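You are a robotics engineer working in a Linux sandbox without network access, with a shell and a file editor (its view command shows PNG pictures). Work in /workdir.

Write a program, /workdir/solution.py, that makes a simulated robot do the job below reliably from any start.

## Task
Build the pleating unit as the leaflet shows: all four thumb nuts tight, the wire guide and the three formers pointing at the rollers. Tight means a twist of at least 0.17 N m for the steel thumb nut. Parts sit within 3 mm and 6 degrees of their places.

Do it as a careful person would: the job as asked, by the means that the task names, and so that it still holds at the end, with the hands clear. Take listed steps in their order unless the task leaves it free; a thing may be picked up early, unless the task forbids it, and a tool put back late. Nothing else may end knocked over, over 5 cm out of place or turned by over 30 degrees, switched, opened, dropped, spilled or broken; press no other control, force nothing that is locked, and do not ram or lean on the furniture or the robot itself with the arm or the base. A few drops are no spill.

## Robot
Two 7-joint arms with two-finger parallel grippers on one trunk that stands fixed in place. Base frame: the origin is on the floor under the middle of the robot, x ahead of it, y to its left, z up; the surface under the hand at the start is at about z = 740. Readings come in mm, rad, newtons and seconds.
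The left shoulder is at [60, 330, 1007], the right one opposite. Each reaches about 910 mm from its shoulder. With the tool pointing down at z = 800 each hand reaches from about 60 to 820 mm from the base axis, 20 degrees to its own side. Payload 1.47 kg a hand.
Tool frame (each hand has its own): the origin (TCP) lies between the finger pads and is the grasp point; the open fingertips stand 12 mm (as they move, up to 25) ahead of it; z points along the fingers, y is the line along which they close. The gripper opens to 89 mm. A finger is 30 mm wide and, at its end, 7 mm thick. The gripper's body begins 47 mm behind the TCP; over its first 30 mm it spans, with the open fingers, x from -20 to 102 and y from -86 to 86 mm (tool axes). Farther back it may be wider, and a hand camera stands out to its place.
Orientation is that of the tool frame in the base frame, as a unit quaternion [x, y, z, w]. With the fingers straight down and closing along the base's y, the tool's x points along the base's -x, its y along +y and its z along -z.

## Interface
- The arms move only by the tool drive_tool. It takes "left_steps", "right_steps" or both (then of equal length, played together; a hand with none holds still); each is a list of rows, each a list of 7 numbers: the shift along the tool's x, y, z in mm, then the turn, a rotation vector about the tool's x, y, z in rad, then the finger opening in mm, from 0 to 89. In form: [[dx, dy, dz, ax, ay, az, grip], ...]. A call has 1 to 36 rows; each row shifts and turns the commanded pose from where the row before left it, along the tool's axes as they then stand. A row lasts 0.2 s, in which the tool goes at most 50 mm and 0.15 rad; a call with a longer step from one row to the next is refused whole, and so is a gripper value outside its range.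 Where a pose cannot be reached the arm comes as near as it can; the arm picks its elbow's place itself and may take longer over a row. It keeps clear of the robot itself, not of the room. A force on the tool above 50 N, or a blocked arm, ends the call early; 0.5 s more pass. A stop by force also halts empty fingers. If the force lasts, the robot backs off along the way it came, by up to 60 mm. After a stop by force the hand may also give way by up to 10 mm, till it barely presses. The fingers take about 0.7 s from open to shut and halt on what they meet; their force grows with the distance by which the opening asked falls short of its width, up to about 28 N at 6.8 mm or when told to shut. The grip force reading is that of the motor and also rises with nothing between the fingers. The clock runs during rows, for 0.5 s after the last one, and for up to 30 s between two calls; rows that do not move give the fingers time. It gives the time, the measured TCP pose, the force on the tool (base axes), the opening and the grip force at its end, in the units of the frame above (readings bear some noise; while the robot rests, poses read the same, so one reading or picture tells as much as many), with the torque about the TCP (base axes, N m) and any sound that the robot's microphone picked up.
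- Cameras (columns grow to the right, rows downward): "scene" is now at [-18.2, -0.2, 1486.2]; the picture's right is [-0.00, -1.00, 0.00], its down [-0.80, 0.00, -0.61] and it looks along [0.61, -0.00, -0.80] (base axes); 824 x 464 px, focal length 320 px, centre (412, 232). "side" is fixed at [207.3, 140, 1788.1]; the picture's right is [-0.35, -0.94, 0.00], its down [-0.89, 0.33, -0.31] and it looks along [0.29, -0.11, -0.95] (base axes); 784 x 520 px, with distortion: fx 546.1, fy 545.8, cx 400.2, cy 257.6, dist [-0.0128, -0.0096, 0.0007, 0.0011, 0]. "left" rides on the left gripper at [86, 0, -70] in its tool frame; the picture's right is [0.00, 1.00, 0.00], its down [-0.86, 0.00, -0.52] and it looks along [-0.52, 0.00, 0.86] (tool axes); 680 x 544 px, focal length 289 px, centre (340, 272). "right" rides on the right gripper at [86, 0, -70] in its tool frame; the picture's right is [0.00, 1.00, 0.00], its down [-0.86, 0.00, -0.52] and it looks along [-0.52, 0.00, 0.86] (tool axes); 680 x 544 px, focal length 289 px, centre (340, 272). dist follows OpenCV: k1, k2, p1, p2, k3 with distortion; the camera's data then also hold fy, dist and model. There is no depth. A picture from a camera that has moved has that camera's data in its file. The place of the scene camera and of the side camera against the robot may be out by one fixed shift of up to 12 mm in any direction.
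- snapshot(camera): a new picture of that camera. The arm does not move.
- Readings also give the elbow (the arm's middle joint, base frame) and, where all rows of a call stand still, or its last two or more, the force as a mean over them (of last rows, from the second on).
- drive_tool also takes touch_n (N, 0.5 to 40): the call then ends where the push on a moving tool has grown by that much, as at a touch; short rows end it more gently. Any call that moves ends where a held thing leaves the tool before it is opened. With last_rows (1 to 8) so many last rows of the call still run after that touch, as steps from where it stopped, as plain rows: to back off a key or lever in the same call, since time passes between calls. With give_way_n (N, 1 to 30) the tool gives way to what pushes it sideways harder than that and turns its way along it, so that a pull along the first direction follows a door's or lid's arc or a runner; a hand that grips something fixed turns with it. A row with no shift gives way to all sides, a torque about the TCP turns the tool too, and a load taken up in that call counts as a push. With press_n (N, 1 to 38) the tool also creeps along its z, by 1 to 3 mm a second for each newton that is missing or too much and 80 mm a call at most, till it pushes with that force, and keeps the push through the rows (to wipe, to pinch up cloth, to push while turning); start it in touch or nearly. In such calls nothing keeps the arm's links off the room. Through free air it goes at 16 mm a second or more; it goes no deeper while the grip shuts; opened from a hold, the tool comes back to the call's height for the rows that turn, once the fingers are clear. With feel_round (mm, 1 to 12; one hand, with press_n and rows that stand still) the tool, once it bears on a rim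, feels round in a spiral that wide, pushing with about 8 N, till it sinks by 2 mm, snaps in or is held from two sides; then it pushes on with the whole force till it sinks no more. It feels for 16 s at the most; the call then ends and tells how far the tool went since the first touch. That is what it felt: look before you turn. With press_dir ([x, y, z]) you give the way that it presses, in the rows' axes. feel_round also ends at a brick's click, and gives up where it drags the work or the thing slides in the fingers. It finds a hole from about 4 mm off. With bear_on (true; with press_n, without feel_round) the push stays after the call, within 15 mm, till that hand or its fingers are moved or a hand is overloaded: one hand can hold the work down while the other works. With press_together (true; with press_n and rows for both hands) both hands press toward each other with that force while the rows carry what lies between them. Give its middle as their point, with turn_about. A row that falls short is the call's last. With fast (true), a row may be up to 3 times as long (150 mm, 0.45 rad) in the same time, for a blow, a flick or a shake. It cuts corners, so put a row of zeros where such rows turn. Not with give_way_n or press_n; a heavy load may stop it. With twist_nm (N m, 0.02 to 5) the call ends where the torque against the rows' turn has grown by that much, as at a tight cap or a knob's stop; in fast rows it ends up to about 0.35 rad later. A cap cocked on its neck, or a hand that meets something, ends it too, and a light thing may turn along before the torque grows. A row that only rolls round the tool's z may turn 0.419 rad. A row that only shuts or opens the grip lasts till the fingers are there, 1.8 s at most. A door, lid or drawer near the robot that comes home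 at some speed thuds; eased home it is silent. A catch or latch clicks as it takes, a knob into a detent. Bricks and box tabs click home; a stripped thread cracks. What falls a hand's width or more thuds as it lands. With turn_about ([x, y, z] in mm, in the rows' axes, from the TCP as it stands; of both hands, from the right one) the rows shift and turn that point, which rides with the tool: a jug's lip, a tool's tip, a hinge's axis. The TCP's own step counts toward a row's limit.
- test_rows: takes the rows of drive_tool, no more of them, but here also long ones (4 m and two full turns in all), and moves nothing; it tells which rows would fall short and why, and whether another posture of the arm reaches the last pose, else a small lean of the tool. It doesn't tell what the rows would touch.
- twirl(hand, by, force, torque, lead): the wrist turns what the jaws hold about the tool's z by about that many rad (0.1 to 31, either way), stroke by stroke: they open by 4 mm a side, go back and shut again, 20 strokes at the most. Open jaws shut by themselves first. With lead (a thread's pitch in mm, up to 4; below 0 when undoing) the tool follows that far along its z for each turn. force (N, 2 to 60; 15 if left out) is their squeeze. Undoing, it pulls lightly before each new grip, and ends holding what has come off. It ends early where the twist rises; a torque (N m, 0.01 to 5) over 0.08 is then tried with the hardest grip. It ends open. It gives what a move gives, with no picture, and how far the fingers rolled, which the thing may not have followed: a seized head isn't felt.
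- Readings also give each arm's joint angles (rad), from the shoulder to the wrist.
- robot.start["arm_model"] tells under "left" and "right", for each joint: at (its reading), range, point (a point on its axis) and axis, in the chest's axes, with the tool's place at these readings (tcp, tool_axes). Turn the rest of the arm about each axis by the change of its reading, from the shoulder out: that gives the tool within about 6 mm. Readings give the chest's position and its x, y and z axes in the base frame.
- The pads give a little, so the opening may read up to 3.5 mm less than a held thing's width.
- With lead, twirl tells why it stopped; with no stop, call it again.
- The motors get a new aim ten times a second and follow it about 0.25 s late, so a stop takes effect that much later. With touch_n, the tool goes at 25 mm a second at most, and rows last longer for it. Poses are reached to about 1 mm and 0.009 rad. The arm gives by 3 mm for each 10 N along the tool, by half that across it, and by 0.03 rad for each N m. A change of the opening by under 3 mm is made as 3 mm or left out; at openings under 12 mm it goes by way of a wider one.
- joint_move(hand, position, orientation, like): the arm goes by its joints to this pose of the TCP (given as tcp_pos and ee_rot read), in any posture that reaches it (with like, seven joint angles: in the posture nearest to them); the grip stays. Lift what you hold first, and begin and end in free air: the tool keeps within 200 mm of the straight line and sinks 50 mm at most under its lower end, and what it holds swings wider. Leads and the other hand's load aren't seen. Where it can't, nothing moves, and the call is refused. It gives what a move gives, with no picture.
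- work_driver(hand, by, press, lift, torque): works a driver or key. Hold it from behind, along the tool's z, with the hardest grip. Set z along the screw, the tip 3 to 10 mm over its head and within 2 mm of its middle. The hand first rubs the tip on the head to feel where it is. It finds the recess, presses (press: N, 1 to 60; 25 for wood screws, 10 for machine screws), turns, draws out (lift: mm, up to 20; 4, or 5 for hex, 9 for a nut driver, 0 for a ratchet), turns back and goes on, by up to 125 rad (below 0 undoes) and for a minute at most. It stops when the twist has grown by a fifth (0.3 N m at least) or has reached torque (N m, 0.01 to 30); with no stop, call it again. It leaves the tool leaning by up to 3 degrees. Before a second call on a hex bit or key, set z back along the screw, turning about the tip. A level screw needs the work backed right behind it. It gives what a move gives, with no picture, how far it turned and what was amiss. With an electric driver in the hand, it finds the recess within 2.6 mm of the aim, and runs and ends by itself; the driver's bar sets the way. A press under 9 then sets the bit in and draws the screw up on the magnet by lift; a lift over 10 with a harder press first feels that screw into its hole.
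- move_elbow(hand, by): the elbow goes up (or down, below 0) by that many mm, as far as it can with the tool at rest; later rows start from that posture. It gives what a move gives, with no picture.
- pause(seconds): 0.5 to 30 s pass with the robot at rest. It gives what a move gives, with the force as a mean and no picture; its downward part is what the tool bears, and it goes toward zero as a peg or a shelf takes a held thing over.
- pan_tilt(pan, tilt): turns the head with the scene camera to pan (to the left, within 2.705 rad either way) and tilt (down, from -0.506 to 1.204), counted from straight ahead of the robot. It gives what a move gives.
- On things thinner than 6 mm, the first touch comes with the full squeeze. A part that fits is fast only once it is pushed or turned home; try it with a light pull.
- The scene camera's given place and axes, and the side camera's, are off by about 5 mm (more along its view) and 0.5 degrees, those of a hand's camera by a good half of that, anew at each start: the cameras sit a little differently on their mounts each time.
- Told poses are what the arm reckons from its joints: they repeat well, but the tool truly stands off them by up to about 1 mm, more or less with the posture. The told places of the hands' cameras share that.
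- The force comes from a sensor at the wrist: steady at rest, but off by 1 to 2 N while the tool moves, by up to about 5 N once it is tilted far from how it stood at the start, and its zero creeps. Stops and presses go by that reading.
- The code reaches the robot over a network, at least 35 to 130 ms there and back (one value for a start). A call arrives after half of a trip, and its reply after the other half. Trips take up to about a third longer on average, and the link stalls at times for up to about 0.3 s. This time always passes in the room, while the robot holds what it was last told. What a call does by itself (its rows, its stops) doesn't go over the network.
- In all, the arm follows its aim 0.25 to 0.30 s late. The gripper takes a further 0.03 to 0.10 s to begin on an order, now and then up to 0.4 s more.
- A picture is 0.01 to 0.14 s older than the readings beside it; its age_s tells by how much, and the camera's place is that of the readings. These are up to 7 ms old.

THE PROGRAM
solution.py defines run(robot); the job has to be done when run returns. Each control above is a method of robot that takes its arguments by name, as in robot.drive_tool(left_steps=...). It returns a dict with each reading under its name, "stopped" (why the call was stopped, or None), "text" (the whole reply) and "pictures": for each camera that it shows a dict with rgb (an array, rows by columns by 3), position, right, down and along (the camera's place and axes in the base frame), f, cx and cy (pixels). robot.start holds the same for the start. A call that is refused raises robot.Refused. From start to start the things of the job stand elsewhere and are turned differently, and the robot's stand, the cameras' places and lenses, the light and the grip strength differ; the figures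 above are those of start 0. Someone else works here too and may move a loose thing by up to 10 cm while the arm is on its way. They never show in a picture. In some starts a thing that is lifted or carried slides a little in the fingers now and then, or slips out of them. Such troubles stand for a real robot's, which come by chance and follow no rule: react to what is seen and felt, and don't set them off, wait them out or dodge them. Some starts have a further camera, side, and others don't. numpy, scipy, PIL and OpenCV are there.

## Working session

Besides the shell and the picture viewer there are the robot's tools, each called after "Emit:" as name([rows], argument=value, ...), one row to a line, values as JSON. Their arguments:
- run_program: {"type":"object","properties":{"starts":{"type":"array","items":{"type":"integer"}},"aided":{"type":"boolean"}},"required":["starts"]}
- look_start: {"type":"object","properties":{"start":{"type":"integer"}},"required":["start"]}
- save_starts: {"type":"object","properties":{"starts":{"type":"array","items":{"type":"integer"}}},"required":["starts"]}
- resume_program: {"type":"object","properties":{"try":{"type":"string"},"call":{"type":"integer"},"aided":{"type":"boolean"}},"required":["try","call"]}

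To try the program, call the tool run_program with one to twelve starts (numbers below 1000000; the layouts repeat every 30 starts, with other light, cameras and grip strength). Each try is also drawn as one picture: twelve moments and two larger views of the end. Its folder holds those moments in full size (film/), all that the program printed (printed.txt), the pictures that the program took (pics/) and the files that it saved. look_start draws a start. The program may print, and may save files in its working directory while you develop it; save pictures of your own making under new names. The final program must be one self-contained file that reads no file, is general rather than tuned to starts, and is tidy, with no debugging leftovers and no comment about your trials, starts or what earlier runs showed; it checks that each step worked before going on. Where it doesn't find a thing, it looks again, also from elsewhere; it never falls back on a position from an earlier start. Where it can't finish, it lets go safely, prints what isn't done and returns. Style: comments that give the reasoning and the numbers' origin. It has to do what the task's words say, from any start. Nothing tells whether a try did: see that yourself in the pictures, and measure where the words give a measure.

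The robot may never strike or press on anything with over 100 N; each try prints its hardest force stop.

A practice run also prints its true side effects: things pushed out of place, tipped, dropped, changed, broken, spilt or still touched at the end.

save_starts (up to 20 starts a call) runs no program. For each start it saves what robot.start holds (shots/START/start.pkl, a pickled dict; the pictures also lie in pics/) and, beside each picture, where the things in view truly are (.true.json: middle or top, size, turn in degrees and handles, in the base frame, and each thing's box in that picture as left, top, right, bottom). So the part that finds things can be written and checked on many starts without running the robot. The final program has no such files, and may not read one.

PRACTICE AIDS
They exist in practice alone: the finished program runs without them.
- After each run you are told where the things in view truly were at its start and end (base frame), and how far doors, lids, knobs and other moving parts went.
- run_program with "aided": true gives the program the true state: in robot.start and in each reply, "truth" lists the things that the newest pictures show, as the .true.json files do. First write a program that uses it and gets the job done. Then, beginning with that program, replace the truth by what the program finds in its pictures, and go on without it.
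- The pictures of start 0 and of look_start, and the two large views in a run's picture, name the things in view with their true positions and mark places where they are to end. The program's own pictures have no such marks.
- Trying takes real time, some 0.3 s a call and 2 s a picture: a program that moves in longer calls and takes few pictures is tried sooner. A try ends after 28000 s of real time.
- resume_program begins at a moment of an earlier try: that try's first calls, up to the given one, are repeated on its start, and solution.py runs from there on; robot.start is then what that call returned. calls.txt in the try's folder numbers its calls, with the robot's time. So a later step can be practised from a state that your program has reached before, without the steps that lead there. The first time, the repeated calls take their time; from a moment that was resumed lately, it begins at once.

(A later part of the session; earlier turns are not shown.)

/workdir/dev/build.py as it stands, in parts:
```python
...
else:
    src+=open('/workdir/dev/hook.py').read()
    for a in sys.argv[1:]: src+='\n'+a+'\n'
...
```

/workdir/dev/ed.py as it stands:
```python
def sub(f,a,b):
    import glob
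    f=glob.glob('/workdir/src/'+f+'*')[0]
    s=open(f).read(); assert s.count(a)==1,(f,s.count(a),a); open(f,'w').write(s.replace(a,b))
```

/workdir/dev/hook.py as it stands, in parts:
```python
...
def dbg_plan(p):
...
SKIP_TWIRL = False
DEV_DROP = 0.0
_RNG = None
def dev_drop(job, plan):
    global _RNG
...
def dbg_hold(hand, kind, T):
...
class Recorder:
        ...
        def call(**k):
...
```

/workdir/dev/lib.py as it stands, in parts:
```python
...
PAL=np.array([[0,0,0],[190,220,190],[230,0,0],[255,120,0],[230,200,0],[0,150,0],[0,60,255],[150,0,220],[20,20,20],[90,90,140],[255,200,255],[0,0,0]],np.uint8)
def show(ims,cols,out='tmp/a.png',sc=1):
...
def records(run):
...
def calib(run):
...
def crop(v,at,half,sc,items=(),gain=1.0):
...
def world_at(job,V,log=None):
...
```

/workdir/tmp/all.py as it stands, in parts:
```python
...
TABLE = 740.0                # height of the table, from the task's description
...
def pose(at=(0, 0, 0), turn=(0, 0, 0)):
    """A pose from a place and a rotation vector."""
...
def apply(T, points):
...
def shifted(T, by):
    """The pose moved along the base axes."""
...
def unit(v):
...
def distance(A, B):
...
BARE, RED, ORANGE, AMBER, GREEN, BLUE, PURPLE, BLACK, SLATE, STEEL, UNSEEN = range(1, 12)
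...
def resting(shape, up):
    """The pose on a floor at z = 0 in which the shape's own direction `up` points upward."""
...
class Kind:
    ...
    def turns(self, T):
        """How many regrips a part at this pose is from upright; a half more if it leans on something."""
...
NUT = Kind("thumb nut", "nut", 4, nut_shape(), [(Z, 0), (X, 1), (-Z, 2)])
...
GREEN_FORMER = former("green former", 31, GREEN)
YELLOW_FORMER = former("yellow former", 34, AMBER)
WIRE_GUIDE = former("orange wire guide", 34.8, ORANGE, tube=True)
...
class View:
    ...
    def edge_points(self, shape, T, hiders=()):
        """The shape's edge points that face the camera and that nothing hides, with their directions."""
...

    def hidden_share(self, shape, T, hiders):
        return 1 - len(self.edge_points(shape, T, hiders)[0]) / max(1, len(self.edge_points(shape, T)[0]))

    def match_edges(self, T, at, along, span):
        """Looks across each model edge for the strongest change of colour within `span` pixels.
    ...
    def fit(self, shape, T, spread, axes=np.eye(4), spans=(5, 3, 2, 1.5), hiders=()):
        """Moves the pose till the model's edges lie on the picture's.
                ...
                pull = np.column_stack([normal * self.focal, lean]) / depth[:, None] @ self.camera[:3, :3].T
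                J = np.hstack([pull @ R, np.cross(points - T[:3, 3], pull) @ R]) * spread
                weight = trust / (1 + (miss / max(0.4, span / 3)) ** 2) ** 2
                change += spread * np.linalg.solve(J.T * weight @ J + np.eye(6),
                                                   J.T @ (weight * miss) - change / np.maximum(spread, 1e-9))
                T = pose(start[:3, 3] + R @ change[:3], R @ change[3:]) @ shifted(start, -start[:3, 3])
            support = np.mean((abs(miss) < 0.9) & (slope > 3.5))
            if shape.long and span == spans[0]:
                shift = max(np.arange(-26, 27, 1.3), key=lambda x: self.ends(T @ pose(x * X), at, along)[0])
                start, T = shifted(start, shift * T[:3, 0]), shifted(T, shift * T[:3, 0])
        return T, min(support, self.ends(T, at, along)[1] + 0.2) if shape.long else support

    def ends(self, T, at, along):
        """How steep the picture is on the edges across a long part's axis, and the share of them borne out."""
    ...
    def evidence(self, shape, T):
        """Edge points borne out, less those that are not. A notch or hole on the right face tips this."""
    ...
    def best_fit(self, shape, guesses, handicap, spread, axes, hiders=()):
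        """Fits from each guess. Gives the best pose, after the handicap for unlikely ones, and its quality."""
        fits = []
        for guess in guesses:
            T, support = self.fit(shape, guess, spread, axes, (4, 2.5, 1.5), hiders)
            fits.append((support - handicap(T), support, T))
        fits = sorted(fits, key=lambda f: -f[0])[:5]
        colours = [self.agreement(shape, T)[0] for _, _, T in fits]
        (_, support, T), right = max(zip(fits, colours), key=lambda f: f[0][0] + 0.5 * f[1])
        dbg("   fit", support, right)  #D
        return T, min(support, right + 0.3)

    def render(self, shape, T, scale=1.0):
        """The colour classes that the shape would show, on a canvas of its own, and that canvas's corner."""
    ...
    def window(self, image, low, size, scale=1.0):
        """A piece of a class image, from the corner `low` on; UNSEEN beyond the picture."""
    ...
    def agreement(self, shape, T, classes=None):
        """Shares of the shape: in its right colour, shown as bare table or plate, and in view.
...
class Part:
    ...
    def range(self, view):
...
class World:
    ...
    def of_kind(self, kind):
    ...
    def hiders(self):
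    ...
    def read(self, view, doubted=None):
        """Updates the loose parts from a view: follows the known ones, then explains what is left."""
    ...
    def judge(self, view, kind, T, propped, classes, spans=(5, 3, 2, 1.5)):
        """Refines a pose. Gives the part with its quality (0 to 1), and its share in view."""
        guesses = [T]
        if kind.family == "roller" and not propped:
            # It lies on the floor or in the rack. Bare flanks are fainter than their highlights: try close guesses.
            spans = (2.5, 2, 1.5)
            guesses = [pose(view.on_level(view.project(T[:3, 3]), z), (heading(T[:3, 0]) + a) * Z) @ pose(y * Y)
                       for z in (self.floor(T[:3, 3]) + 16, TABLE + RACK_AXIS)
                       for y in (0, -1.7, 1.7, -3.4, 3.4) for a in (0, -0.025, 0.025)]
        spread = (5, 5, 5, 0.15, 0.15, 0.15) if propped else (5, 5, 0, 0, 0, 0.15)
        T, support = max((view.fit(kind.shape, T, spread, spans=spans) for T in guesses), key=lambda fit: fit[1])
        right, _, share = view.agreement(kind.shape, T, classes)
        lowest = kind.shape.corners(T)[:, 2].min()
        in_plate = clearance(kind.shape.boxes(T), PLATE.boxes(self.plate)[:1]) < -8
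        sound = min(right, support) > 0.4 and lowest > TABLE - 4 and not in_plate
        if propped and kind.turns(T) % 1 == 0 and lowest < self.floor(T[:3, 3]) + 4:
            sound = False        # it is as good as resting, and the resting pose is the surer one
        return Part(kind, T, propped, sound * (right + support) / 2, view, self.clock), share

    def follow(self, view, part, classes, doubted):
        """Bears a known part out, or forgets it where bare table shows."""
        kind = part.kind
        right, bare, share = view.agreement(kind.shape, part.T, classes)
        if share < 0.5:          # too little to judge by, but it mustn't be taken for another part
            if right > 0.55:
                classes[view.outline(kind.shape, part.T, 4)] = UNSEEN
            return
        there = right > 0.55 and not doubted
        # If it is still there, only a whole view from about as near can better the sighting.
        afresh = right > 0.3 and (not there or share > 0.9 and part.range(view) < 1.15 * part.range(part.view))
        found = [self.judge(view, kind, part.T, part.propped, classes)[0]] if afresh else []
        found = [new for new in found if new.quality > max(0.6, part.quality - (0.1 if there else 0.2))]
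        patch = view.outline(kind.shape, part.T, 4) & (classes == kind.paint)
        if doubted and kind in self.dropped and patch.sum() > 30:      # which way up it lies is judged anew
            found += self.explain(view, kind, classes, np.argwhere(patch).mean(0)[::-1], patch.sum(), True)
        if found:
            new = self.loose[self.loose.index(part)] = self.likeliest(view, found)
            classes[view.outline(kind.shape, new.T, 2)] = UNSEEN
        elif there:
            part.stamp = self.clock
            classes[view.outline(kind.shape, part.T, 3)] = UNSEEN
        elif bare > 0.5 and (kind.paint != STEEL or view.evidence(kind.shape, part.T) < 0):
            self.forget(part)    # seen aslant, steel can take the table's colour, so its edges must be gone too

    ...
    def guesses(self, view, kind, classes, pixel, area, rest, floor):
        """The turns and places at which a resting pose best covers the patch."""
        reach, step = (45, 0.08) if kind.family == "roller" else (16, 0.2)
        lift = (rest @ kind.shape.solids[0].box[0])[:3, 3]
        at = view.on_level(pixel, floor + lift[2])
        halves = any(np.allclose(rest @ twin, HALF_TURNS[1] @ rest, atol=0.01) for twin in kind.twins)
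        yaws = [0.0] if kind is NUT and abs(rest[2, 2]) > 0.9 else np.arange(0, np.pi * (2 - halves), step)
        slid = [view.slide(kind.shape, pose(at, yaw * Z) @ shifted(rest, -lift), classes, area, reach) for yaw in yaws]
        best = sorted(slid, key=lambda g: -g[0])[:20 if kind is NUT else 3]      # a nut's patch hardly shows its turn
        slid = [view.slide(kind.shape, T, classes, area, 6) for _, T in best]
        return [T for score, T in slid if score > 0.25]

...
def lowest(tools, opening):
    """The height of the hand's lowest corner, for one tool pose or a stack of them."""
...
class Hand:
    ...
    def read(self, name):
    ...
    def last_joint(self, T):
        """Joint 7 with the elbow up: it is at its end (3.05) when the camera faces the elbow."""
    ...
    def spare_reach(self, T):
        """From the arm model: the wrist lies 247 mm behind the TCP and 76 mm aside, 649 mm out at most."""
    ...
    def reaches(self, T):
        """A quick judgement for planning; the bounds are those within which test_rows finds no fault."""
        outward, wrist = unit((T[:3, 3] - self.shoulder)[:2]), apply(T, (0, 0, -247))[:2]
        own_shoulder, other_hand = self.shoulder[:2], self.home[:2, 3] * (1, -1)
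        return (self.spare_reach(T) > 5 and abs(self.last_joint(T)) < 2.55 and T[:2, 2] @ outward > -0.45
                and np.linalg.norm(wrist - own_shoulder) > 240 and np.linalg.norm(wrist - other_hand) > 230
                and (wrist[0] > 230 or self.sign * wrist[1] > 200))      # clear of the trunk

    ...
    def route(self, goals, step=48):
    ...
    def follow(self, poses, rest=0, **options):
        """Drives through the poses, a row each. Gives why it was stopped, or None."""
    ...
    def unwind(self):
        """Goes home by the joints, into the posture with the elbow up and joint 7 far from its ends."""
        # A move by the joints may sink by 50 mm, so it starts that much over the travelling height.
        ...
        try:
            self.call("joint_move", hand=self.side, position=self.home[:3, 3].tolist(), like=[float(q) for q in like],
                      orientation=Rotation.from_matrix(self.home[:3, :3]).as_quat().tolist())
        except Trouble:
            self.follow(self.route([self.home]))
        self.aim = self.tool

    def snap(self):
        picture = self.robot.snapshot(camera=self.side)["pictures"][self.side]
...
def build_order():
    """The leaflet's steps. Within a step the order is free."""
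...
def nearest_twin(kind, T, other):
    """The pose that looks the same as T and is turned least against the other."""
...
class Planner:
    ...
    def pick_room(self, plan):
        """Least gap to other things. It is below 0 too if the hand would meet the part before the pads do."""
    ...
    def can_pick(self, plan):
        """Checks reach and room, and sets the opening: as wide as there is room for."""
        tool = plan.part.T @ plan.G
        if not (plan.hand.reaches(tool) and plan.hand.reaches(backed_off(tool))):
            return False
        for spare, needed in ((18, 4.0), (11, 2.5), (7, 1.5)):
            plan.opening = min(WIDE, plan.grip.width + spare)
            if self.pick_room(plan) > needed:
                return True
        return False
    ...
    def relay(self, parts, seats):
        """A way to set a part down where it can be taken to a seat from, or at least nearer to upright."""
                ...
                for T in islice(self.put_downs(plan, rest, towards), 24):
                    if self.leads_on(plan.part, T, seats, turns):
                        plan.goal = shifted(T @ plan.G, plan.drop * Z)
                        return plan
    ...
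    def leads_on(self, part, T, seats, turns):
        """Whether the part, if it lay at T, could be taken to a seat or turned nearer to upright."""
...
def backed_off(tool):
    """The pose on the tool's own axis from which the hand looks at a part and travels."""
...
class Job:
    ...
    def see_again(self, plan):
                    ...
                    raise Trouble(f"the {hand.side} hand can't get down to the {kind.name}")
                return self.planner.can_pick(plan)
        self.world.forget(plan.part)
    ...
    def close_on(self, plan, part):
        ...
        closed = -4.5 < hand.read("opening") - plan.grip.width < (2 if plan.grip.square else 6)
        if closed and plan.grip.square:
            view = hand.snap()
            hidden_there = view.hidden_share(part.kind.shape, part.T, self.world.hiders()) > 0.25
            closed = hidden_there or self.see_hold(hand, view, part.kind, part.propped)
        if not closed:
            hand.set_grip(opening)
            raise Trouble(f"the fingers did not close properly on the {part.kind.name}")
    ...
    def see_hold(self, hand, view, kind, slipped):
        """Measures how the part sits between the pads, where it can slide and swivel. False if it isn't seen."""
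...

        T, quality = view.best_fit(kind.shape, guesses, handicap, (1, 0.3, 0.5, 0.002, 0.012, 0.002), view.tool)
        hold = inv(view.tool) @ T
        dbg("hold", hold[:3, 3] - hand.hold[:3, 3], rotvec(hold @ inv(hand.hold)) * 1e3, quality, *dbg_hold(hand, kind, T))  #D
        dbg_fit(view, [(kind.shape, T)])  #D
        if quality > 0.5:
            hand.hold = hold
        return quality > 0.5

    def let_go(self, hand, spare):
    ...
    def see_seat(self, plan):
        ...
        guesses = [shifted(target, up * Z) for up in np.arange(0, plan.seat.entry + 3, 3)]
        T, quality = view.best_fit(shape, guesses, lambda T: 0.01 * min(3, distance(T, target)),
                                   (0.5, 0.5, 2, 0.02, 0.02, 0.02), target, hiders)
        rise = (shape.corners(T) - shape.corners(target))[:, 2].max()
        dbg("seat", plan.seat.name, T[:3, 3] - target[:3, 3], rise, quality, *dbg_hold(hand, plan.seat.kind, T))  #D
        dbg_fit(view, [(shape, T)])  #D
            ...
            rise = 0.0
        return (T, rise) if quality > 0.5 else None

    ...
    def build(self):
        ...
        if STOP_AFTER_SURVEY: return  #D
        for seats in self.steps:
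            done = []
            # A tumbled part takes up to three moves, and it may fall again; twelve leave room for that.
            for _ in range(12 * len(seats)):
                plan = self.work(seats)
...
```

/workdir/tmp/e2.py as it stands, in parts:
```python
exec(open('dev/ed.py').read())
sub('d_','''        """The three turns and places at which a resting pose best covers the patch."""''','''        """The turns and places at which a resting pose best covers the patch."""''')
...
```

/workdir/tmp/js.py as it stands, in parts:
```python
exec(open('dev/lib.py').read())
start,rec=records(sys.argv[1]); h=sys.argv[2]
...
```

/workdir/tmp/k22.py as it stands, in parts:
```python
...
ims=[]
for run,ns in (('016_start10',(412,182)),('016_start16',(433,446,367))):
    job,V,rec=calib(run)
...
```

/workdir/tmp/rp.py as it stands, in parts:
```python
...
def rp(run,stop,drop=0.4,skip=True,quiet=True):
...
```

View /workdir/tmp/a.png

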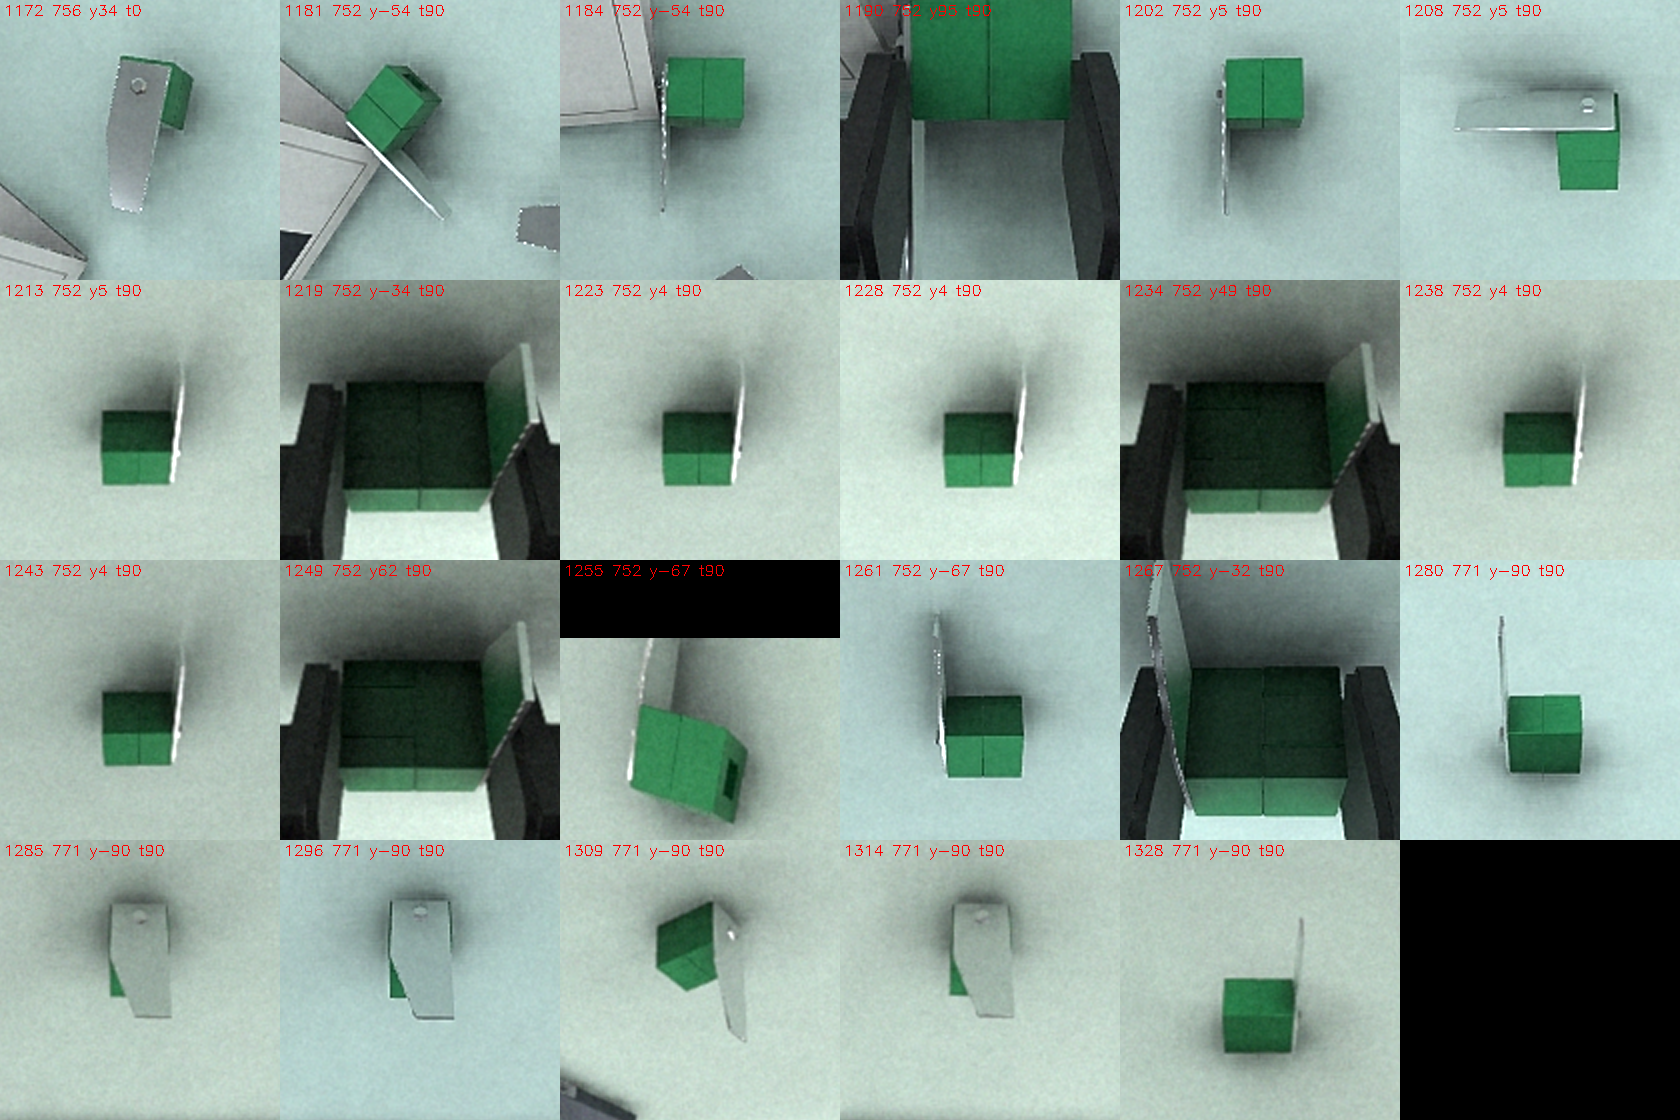

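```bash
cd /workdir && cat > tmp/k24.py <<'EOF'
exec(open('tmp/rp.py').read())
job,V,rec=calib('016_start14'); W=world_at(job,V)
W.fitted=[Part(s.kind,W.plate@shifted(s.T,8.5*Z*(s.kind is NUT))) for st in build_order()[:7] for s in st]
W.loose=[p for p in W.loose if p.kind in(YELLOW_FORMER,WIRE_GUIDE)]; W.dropped={GREEN_FORMER}
K=GREEN_FORMER; ims=[]
W.read(V[1280]()); p=W.of_kind(K)[0]; print(p.T.round(2),p.quality)
for n in (1285,1296,1314):
    v=V[n](); classes=np.where(v.open,v.paint,UNSEEN).astype(np.uint8)
    print(n,v.agreement(K.shape,p.T,classes)); T,s=v.fit(K.shape,p.T,(5,5,0,0,0,.15)); print('  ',T[:3,3],s,v.agreement(K.shape,T,classes))
    d,low=v.render(K.shape,T); sh=v.window(classes,low,d.shape[::-1])
    ims+=[cv2.resize(x,(200,280),interpolation=0) for x in (crop(v,T[:3,3],60,3,[(K.shape,T)]),PAL[d],PAL[sh])]
show(ims,6)
# the nut
W.fitted=W.fitted[:-2]; W.loose=[p for p in W.loose if p.kind is not K]; W.dropped={NUT}; P=Planner(W,job.hands)
W.read(V[1026]()); seats=[s for s in build_order()[5] if s.name=='far left thumb nut']; plan=P.relay(W.of_kind(NUT),seats); dbg_plan(plan)
T0=plan.part.T; W.read(V[1032](),plan.part); q=W.of_kind(NUT)[0]; plan.part=q; q.T=nearest_twin(NUT,q.T,T0)
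for T in (T0,q.T):
    tool=T@plan.G; h=plan.hand
    print([(h.reaches(t),round(h.spare_reach(t)),round(h.last_joint(t),2),apply(t,(0,0,-247)).round(),(t[:2,2]@unit((t[:3,3]-h.shoulder)[:2])).round(3)) for t in(tool,backed_off(tool))],lowest(tool,24),P.pick_room(plan))
EOF
python tmp/k24.py
```

```text
[[  0.     0.    -1.   418.87]
 [ -0.     1.     0.   -29.53]
 [  1.     0.     0.   751.8 ]
 [  0.     0.     0.     1.  ]] 0.8894286266107915
1285 (np.float64(0.0365025466893039), np.float64(0.9634974533106961), np.float64(1.0))
   [419.8  -28.98 751.8 ] 0.4533333333333333 (np.float64(0.03604358759430008), np.float64(0.9639564124057), np.float64(1.0))
1296 (np.float64(0.0529595015576324), np.float64(0.9470404984423676), np.float64(1.0))
   [419.78 -30.06 751.8 ] 0.5066666666666667 (np.float64(0.05324980422866092), np.float64(0.9467501957713391), np.float64(1.0))
1314 (np.float64(0.05593220338983051), np.float64(0.9440677966101695), np.float64(1.0))
   [419.47 -30.36 751.8 ] 0.6089385474860335 (np.float64(0.05550883095037847), np.float64(0.9444911690496215), np.float64(1.0))
[0 t=0] PLAN thumb nut [516.  75. 752.] turns 1.0 q 0.86 right w 24.0 open 42.0 lean 52.5 G [  0.   -18.99  15.25] cost 4.2 -> [501.  79. 771.] drop 8.6
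[(np.True_, 267, np.float64(0.3), array([333., -31., 921.]), np.float64(0.777)), (np.True_, 403, np.float64(0.42), array([ 230.,  -91., 1013.]), np.float64(0.768))] 743.8066578403435 30.0
[(np.True_, 268, np.float64(0.34), array([330., -26., 921.]), np.float64(0.772)), (np.False_, 401, np.float64(0.48), array([ 225.,  -83., 1013.]), np.float64(0.76))] 743.8066578403427 30.0
```

View /workdir/tmp/a.png

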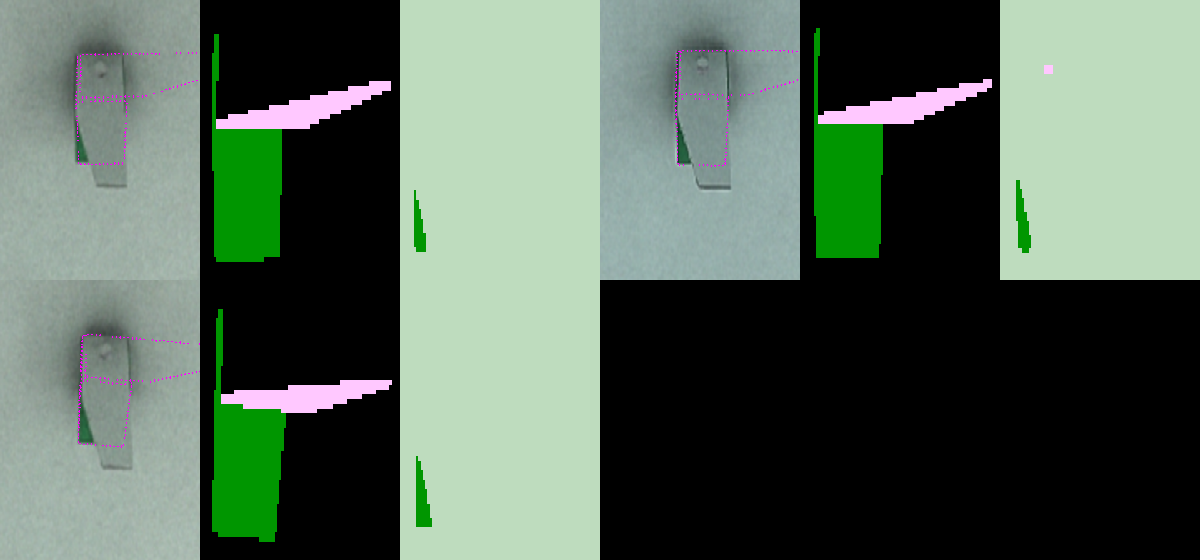

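```bash
cd /workdir && cat > tmp/k24.py <<'EOF'
exec(open('tmp/rp.py').read())
job,V,rec=calib('016_start14')
K=GREEN_FORMER; ims=[]
R=resting(K.shape,Y); T0=pose((0,0,TABLE),np.pi/2*Z)@R; print(T0.round(2)); T0[:2,3]=(419,-29)
if T0[0,2]>0: T0=pose((0,0,TABLE),-np.pi/2*Z)@R; T0[:2,3]=(419,-29)
for n in (1280,1285,1296,1314,1328,1305,1323):
    v=V[n](); classes=np.where(v.open,v.paint,UNSEEN).astype(np.uint8)
    print(n,np.round(v.agreement(K.shape,T0,classes),2)); T,s=v.fit(K.shape,T0,(5,5,0,0,0,.15)); print('  ',T[:3,3],s,np.round(v.agreement(K.shape,T,classes),2),v.evidence(K.shape,T))
    d,low=v.render(K.shape,T); sh=v.window(classes,low,d.shape[::-1])
    ims+=[cv2.resize(x,(200,200),interpolation=0) for x in (crop(v,T[:3,3]+15*Z,60,3,[(K.shape,T)]),PAL[d],PAL[sh])]
show(ims,6)
EOF
python tmp/k24.py
```

```text
[[  0.   -0.    1.    0. ]
 [  1.    0.   -0.    0. ]
 [  0.    1.    0.  751.8]
 [  0.    0.    0.    1. ]]
1280 [0.88 0.12 1.  ]
   [418.72 -29.49 751.8 ] 0.9485294117647058 [0.88 0.12 1.  ] 124
1285 [0.2 0.8 1. ]
   [419.24 -30.49 751.8 ] 0.8472222222222222 [0.25 0.75 1.  ] 96
1296 [0.34 0.66 1.  ]
   [419.07 -30.11 751.8 ] 0.9310344827586207 [0.35 0.65 1.  ] 125
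1314 [0.32 0.68 1.  ]
   [419.11 -30.34 751.8 ] 0.8106508875739645 [0.33 0.67 1.  ] 111
1328 [0.86 0.14 1.  ]
   [418.72 -29.21 751.8 ] 0.9185185185185185 [0.86 0.14 1.  ] 113
1305 [0.73 0.27 0.8 ]
   [419.26 -31.63 751.8 ] 0.8424657534246576 [0.82 0.18 0.72] 92
1323 [0.83 0.17 1.  ]
   [418.34 -30.79 751.8 ] 0.9277777777777778 [0.83 0.17 1.  ] 156
```

View /workdir/tmp/a.png

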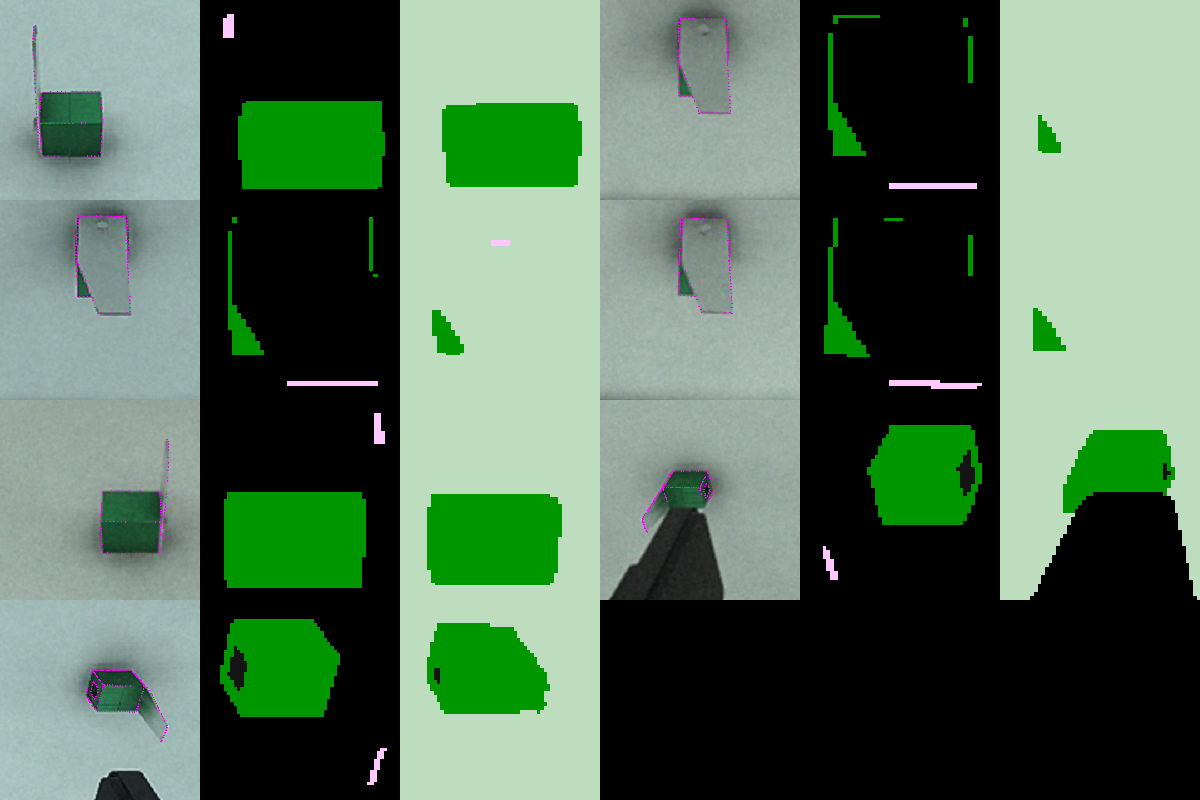

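```bash
cd /workdir && for s in 27 14; do grep -B4 -A4 "REFUSED" runs/016_start$s/log.txt | grep -v "  fit\|plate" | sed -E 's/ +/ /g' | cut -c1-200; done; grep -B3 -A2 "can't get down" runs/016_start1[46]/log.txt -h | sed -E 's/ +/ /g' | cut -c1-200; python - <<'EOF'
exec(open('dev/lib.py').read())
for run in ('016_start27','016_start14','016_start16','016_start10'):
    start,rec=records(run)
    for n,(nm,k,r) in enumerate(rec,1):
        if nm=='test_rows' and not isinstance(r,str) and not r['text'].startswith('every'): print(run[-2:],n,len(list(k.values())[0]),re.sub(r'another posture.*','AP',r['text'])[:150].replace('hand would fall short',''))
EOF
```

```text
[624 t=952] gripped thumb nut 24.0 24.0 [ 0.57 0.35 -0.4 ] [0.3, -1.2, -1.8]
[625 t=952] hold [0.65 0.18 0.09] [0.02 3.43 0.04] 0.69 | est-true [-0.34 -0.35 1.05] yaw -19.0 tilt 180
[633 t=954] UNMANAGED right [536.06 24.43 900. ] False [2.847, -1.351, -2.007, 2.683, 0.093, -1.484, -1.183]
[636 t=956] REFUSED joint_move it found no way there; nothing moved
[648 t=982] PLAN thumb nut [515. 94. 752.] turns 1.0 q 0.77 left w 24.0 open 42.0 lean 67.5 G [ 0. -15.16 20.31] cost 5.13 -> [530. 87. 771.] drop 3.42
[654 t=996] again [ 0.8 -0.76 0. ] 0.02 0.67 False True
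[659 t=1003] gripped thumb nut 23.2 24.0 [ 0.3 -0.45 0.11] [-2.4, -1.4, -0.9]
[690 t=1109] gripped thumb nut 24.1 24.0 [-0.16 0.07 -0.06] [0.7, -0.3, 1.3]
[691 t=1109] hold [0.26 0.13 0.1 ] [ 0.23 -1.12 -0.17] 0.84 | est-true [ 1.35 -0.61 0.22] yaw 46.0 tilt 90
[699 t=1111] UNMANAGED right [372.36 125.15 889.85] False [2.723, -1.515, -1.616, 1.199, -0.585, 1.562, -1.593]
[702 t=1114] REFUSED joint_move it found no way there; nothing moved
[714 t=1135] PLAN thumb nut [467. 70. 747.] turns 0.0 q 0.88 left w 24.0 open 42.0 lean 0.0 G [ 0. 0. 21.1] cost 0.38 -> near left thumb nut drop 0
[720 t=1148] again [ 88.23 -107.04 0. ] 3.14 0.92 False False
[720 t=1148] again [-0.12 0.33 0. ] 0.0 0.91 False True
[725 t=1155] gripped thumb nut 24.1 24.0 [-0.65 0.46 0.7 ] [-0.2, 0.0, 0.4]
[732 t=1162] PLAN thumb nut [525. 186. 747.] turns 2.0 q 0.78 right w 24.0 open 42.0 lean 67.5 G [ 0. -12.75 -19.52] cost 6.35 -> [479. 84. 771.] drop 5.98
[737 t=1173] again [ 30.47 -222.74 0. ] 0.0 0.84 False True
[737 t=1173] again [0.34 0.34 0. ] 0.0 0.85 False True
[738 t=1173] TROUBLE the right hand can't get down to the thumb nut
[741 t=1176] PLAN thumb nut [525. 186. 747.] turns 2.0 q 0.66 right w 24.0 open 42.0 lean 67.5 G [ 0. -12.75 -19.52] cost 6.45 -> [479. 84. 771.] drop 6.01
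[741 t=1176] WOUND right [-0.195, -0.979, 1.518, 2.894, 3.005, 0.637, -1.977] 0.15
--
[899 t=1503] PLAN thumb nut [ 548. -226. 747.] turns 2.0 q 0.83 left w 24.0 open 42.0 lean 67.5 G [ 0. -12.75 -19.52] cost 6.36 -> [513. -74. 771.] drop 5.98
[904 t=1514] again [-169.2 169.47 0. ] 0.0 0.8 False False
[904 t=1514] again [-1.81 0.17 0. ] 0.0 0.82 False True
[905 t=1514] TROUBLE the left hand can't get down to the thumb nut
[908 t=1518] PLAN thumb nut [ 547. -225. 747.] turns 2.0 q 0.82 right w 24.0 open 42.0 lean 67.5 G [ 0. -12.75 -19.52] cost 6.5 -> [523. -36. 771.] drop 5.98
[913 t=1529] again [-167.39 169.3 0. ] 0.0 0.8 False False
27 627 34 right : row 28, 29 (row 28: joint 1 at its end (1 is at the shoulder); short by 3.0 mm and 0.052 rad; AP
27 628 19 right : row 16, 17, 18, 19 (row 16: joint 1 at its end (1 is at the shoulder); short by 5.0 mm and 0.105 rad; AP
27 629 35 right : row 28, 29 (row 28: joint 1 at its end (1 is at the shoulder); short by 3.0 mm and 0.052 rad; AP
27 630 19 right : row 16, 17, 18, 19 (row 16: joint 1 at its end (1 is at the shoulder); short by 9.0 mm and 0.157 rad; AP
27 631 21 right : row 19, 20, 21 (row 19: joint 1 at its end (1 is at the shoulder); short by 3.0 mm and 0.07 rad; AP
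27 632 20 right : row 18, 19, 20 (row 18: joint 1 at its end (1 is at the shoulder); short by 4.0 mm and 0.087 rad; AP
27 633 22 right : row 18, 19, 20, 21, 22 (row 18: joint 1 at its end (1 is at the shoulder); short by 7.0 mm and 0.14 rad; AP
14 682 31 right : row 22, 23, 24, 25, 26, 27, 28 (row 22: joint 6 at its end (1 is at the shoulder); short by 3.0 mm and 0.017 rad; AP
14 693 20 right : row 15, 16, 17, 18, 19 (row 15: joint 1 at its end (1 is at the shoulder); short by 12.0 mm and 0.07 rad; AP
14 694 22 right : row 17, 18, 19, 20, 21 (row 17: joint 1 at its end (1 is at the shoulder); short by 12.0 mm and 0.07 rad; AP
14 695 21 right : row 15, 16, 17, 18, 19, 21 (row 15: joint 1 at its end (1 is at the shoulder); short by 12.0 mm and 0.07 rad; AP
14 696 23 right : row 17, 18, 19, 20, 21, 23 (row 17: joint 1 at its end (1 is at the shoulder); short by 11.0 mm and 0.07 rad; AP
14 697 25 right : row 18, 19, 20, 21, 22, 25 (row 18: joint 1 at its end (1 is at the shoulder); short by 9.0 mm and 0.052 rad; AP
14 698 23 right : row 17, 18, 19, 20, 21, 23 (row 17: joint 1 at its end (1 is at the shoulder); short by 8.0 mm and 0.052 rad; AP
14 699 28 right : row 19, 20, 21, 22, 23, 25, 26, 27, 28 (row 19: joint 1 at its end (1 is at the shoulder); short by 9.0 mm and 0.052 rad;
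14 738 7 right : row 2, 3, 4, 5, 6, 7 (row 2: the arm would meet the robot's body; short by 9.0 mm and 0.0 rad; AP
14 742 21 right : row 3, 14, 15, 16, 17, 18, 19, 20 (row 3: the arm would meet the robot's body; short by 12.0 mm and 0.035 rad; AP
14 743 22 right : row 3, 15, 16, 17, 18, 19, 20, 21 (row 3: the arm would meet the robot's body; short by 5.0 mm and 0.017 rad; AP
14 744 22 right : row 3, 14, 15, 16, 17, 18, 19, 20 (row 3: the arm would meet the robot's body; short by 12.0 mm and 0.035 rad; AP
14 745 23 right : row 3, 15, 16, 17, 18, 19, 20, 21 (row 3: the arm would meet the robot's body; short by 5.0 mm and 0.017 rad; AP
14 746 25 right : row 4, 16, 17, 18, 19, 20, 21, 22 (row 4: the arm would meet the robot's body; short by 5.0 mm and 0.017 rad; AP
14 747 24 right : row 4, 16, 17, 18, 19, 20, 21, 22 (row 4: the arm would meet the robot's body; short by 8.0 mm and 0.035 rad; AP
14 836 27 right : row 22, 23, 24, 25 (row 22: joint 1 at its end (1 is at the shoulder); short by 6.0 mm and 0.052 rad; AP
16 905 6 left : row 1, 2, 3, 4, 5, 6 (row 1: the arm would meet the robot's body; short by 9.0 mm and 0.0 rad; AP
```

```bash
cd /workdir && cat > tmp/e3.py <<'EOF'
exec(open('dev/ed.py').read())
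sub('c_','''    def hidden_share(self, shape, T, hiders):
        return 1 - len(self.edge_points(shape, T, hiders)[0]) / max(1, len(self.edge_points(shape, T)[0]))

''','')
sub('c_','''                shift = max(np.arange(-26, 27, 1.3), key=lambda x: self.ends(T @ pose(x * X), at, along)[0])
''','''                step = np.clip(1.6 * depth.min() / self.focal, 0.5, 1.3)       # an end must fall within a pixel
                shift = max(np.arange(-26, 26.1, step), key=lambda x: self.ends(T @ pose(x * X), at, along)[0])
''')
sub('c_','''        """Fits from each guess. Gives the best pose, after the handicap for unlikely ones, and its quality."""''',
'''        """Fits from each guess, with a handicap for unlikely poses.

        Gives the best pose, and the shares of its edges and of its colours that are borne out.
        """''')
sub('c_','''        return T, min(support, right + 0.3)''','''        return T, support, right''')
sub('g_','''        if closed and plan.grip.square:
            view = hand.snap()
            hidden_there = view.hidden_share(part.kind.shape, part.T, self.world.hiders()) > 0.25
            closed = hidden_there or self.see_hold(hand, view, part.kind, part.propped)
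        if not closed:
''','''        if closed and plan.grip.square:
            # Down here a neighbour may hide a small part, which is looked at again in the air.
            # But a roller that was moved along its axis is as wide as ever, and mustn't be lifted by its end.
            closed = self.see_hold(hand, hand.snap(), part.kind, part.propped) or part.kind.family != "roller"
        if not closed:
''')
sub('g_','''        T, quality = view.best_fit(kind.shape, guesses, handicap, (1, 0.3, 0.5, 0.002, 0.012, 0.002), view.tool)
''','''        T, support, right = view.best_fit(kind.shape, guesses, handicap, (1, 0.3, 0.5, 0.002, 0.012, 0.002), view.tool)
        seen = support > 0.65 or support > 0.5 and right > 0.2       # steel may mirror the dark hand
''')
sub('g_','''* 1e3, quality, *dbg_hold(hand, kind, T))  #D''','''* 1e3, support, *dbg_hold(hand, kind, T))  #D''')
sub('g_','''        if quality > 0.5:
            hand.hold = hold
        return quality > 0.5
''','''        if seen:
            hand.hold = hold
        return seen
''')
sub('g_','''        T, quality = view.best_fit(shape, guesses, lambda T: 0.01 * min(3, distance(T, target)),
                                   (0.5, 0.5, 2, 0.02, 0.02, 0.02), target, hiders)''','''        T, support, right = view.best_fit(shape, guesses, lambda T: 0.01 * min(3, distance(T, target)),
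                                          (0.5, 0.5, 2, 0.02, 0.02, 0.02), target, hiders)''')
sub('g_','''rise, quality, *dbg_hold''','''rise, support, *dbg_hold''')
sub('g_','''        return (T, rise) if quality > 0.5 else None''','''        return (T, rise) if support > 0.5 and right > 0.2 else None''')
sub('d_','''        sound = min(right, support) > 0.4 and lowest > TABLE - 4 and not in_plate
''','''        # A blade that mirrors the table may leave hardly any colour to see; then the edges must be plain.
        sound = (min(right, support) > 0.4 or support > 0.8) and lowest > TABLE - 4 and not in_plate
''')
sub('d_','''        return Part(kind, T, propped, sound * (right + support) / 2, view, self.clock), share''',
'''        quality = sound * max((right + support) / 2, support - 0.12)
        return Part(kind, T, propped, quality, view, self.clock), share''')
sub('d_','''        afresh = right > 0.3 and (not there or share > 0.9 and part.range(view) < 1.15 * part.range(part.view))
''','''        afresh = not there or share > 0.9 and part.range(view) < 1.15 * part.range(part.view)
''')
sub('d_','''        best = sorted(slid, key=lambda g: -g[0])[:20 if kind is NUT else 3]      # a nut's patch hardly shows its turn
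''','''        best = sorted(slid, key=lambda g: -g[0])[:3 if rest[2, 2] > 0.9 else 16]   # tumbled, its patch says less
''')
sub('f_','''        """Checks reach and room, and sets the opening: as wide as there is room for."""
        tool = plan.part.T @ plan.G
        if not (plan.hand.reaches(tool) and plan.hand.reaches(backed_off(tool))):
            return False
        for spare''','''        tool = plan.part.T @ plan.G
        return plan.hand.reaches(tool) and plan.hand.reaches(backed_off(tool)) and self.has_room(plan)

    def has_room(self, plan):
        """Also sets the opening: as wide as there is room for."""
        for spare''')
sub('g_','''                return self.planner.can_pick(plan)''','''                return self.planner.has_room(plan)''')
sub('f_','''                    if self.leads_on(plan.part, T, seats, turns):
''','''                    # A part never lands exactly as meant, so the next move must allow for 0.1 rad either way.
                    landings = [pose(T[:3, 3], turn * Z) @ shifted(T, -T[:3, 3]) for turn in (-0.1, 0.1)]
                    if all(self.leads_on(plan.part, landing, seats, turns) for landing in landings):
''')
sub('g_','''            # A tumbled part takes up to three moves, and it may fall again; twelve leave room for that.
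            for _ in range(12 * len(seats)):''','''            # A tumbled part takes up to three moves and as many looks, and it may fall again and again.
            for _ in range(30 + 10 * len(seats)):''')
sub('e_','''        try:
            self.call("joint_move", hand=self.side, position=self.home[:3, 3].tolist(), like=[float(q) for q in like],
                      orientation=Rotation.from_matrix(self.home[:3, :3]).as_quat().tolist())
        except Trouble:
            self.follow(self.route([self.home]))
        self.aim = self.tool
''','''        for _ in range(2):
            try:
                self.call("joint_move", hand=self.side, like=[float(q) for q in like],
                          position=self.home[:3, 3].tolist(),
                          orientation=Rotation.from_matrix(self.home[:3, :3]).as_quat().tolist())
                break
            except Trouble:      # the swing would be too wide: first as near as rows can bring it
                self.follow(self.route([self.home]))
        self.aim = self.tool
''')
sub('g_','''        for seats in self.steps:
            done = []''','''        for seats in self.steps:
            if DEV_ONLY and seats[0].kind.family not in DEV_ONLY: continue  #D
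            done = []''')
s=open('dev/hook.py').read()
if 'DEV_ONLY' not in s: open('dev/hook.py','w').write(s.replace("DEV_DROP = 0.0\n","DEV_DROP = 0.0\nDEV_ONLY = ()\n"))
EOF
python tmp/e3.py; cat dev/build.py; cat > tmp/k25.py <<'EOF'
exec(open('tmp/rp.py').read())
job,V,rec=calib('016_start14'); W=world_at(job,V)
W.fitted=[Part(s.kind,W.plate@shifted(s.T,8.5*Z*(s.kind is NUT))) for st in build_order()[:7] for s in st]
base=[p for p in W.loose if p.kind in(YELLOW_FORMER,WIRE_GUIDE)]; W.dropped={GREEN_FORMER}; K=GREEN_FORMER
for n in (1181,1184,1202,1208,1213,1255,1261,1280,1285,1305,1309,1323,1328):
    if n!=1285: W.loose=list(base)
    t0=time.time(); W.read(V[n](),(W.of_kind(K)+[None])[0]); print(n,[(p.T[:3,3].round(),K.turns(p.T),round(p.quality,2)) for p in W.of_kind(K)],round(time.time()-t0,1))
EOF
python tmp/k25.py
```

```text
import glob,sys
src=''.join(open(f).read() for f in sorted(glob.glob('/workdir/src/*.py')))
if 'final' in sys.argv:
    src=''.join(l for l in src.splitlines(True) if not l.rstrip().endswith('#D'))
else:
    src+=open('/workdir/dev/hook.py').read()
    for a in sys.argv[1:]: src+='\n'+a+'\n'
compile(src,'solution.py','exec'); open('/workdir/solution.py','w').write(src); print(len(src.splitlines()),'lines')
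1181 [(array([ 872., -157.,  752.]), np.float64(2.0), np.float64(0.85))] 1.3
1184 [(array([ 872., -157.,  752.]), np.float64(2.0), np.float64(0.84))] 1.2
1202 [(array([420.,  -4., 752.]), np.float64(2.0), np.float64(0.82))] 2.3
1208 [(array([419.,  -4., 752.]), np.float64(2.0), np.float64(0.81))] 2.3
1213 [(array([419.,  -4., 752.]), np.float64(2.0), np.float64(0.86))] 1.2
1255 [(array([ 397., -116.,  752.]), np.float64(1.0), np.float64(0.85))] 1.2
1261 [(array([ 397., -116.,  752.]), np.float64(2.0), np.float64(0.83))] 2.4
1280 [(array([419., -30., 752.]), np.float64(1.0), np.float64(0.93))] 1.3
1285 [(array([419., -30., 752.]), np.float64(1.0), np.float64(0.73))] 0.9
1305 [(array([411., -42., 752.]), np.float64(2.0), np.float64(0.79))] 2.3
1309 [(array([419., -29., 752.]), np.float64(1.0), np.float64(0.86))] 1.3
1323 [(array([418., -31., 752.]), np.float64(1.0), np.float64(0.9))] 1.4
1328 [(array([419., -29., 752.]), np.float64(1.0), np.float64(0.88))] 1.3
```

```bash
cd /workdir && python dev/build.py
```

```text
2033 lines
```

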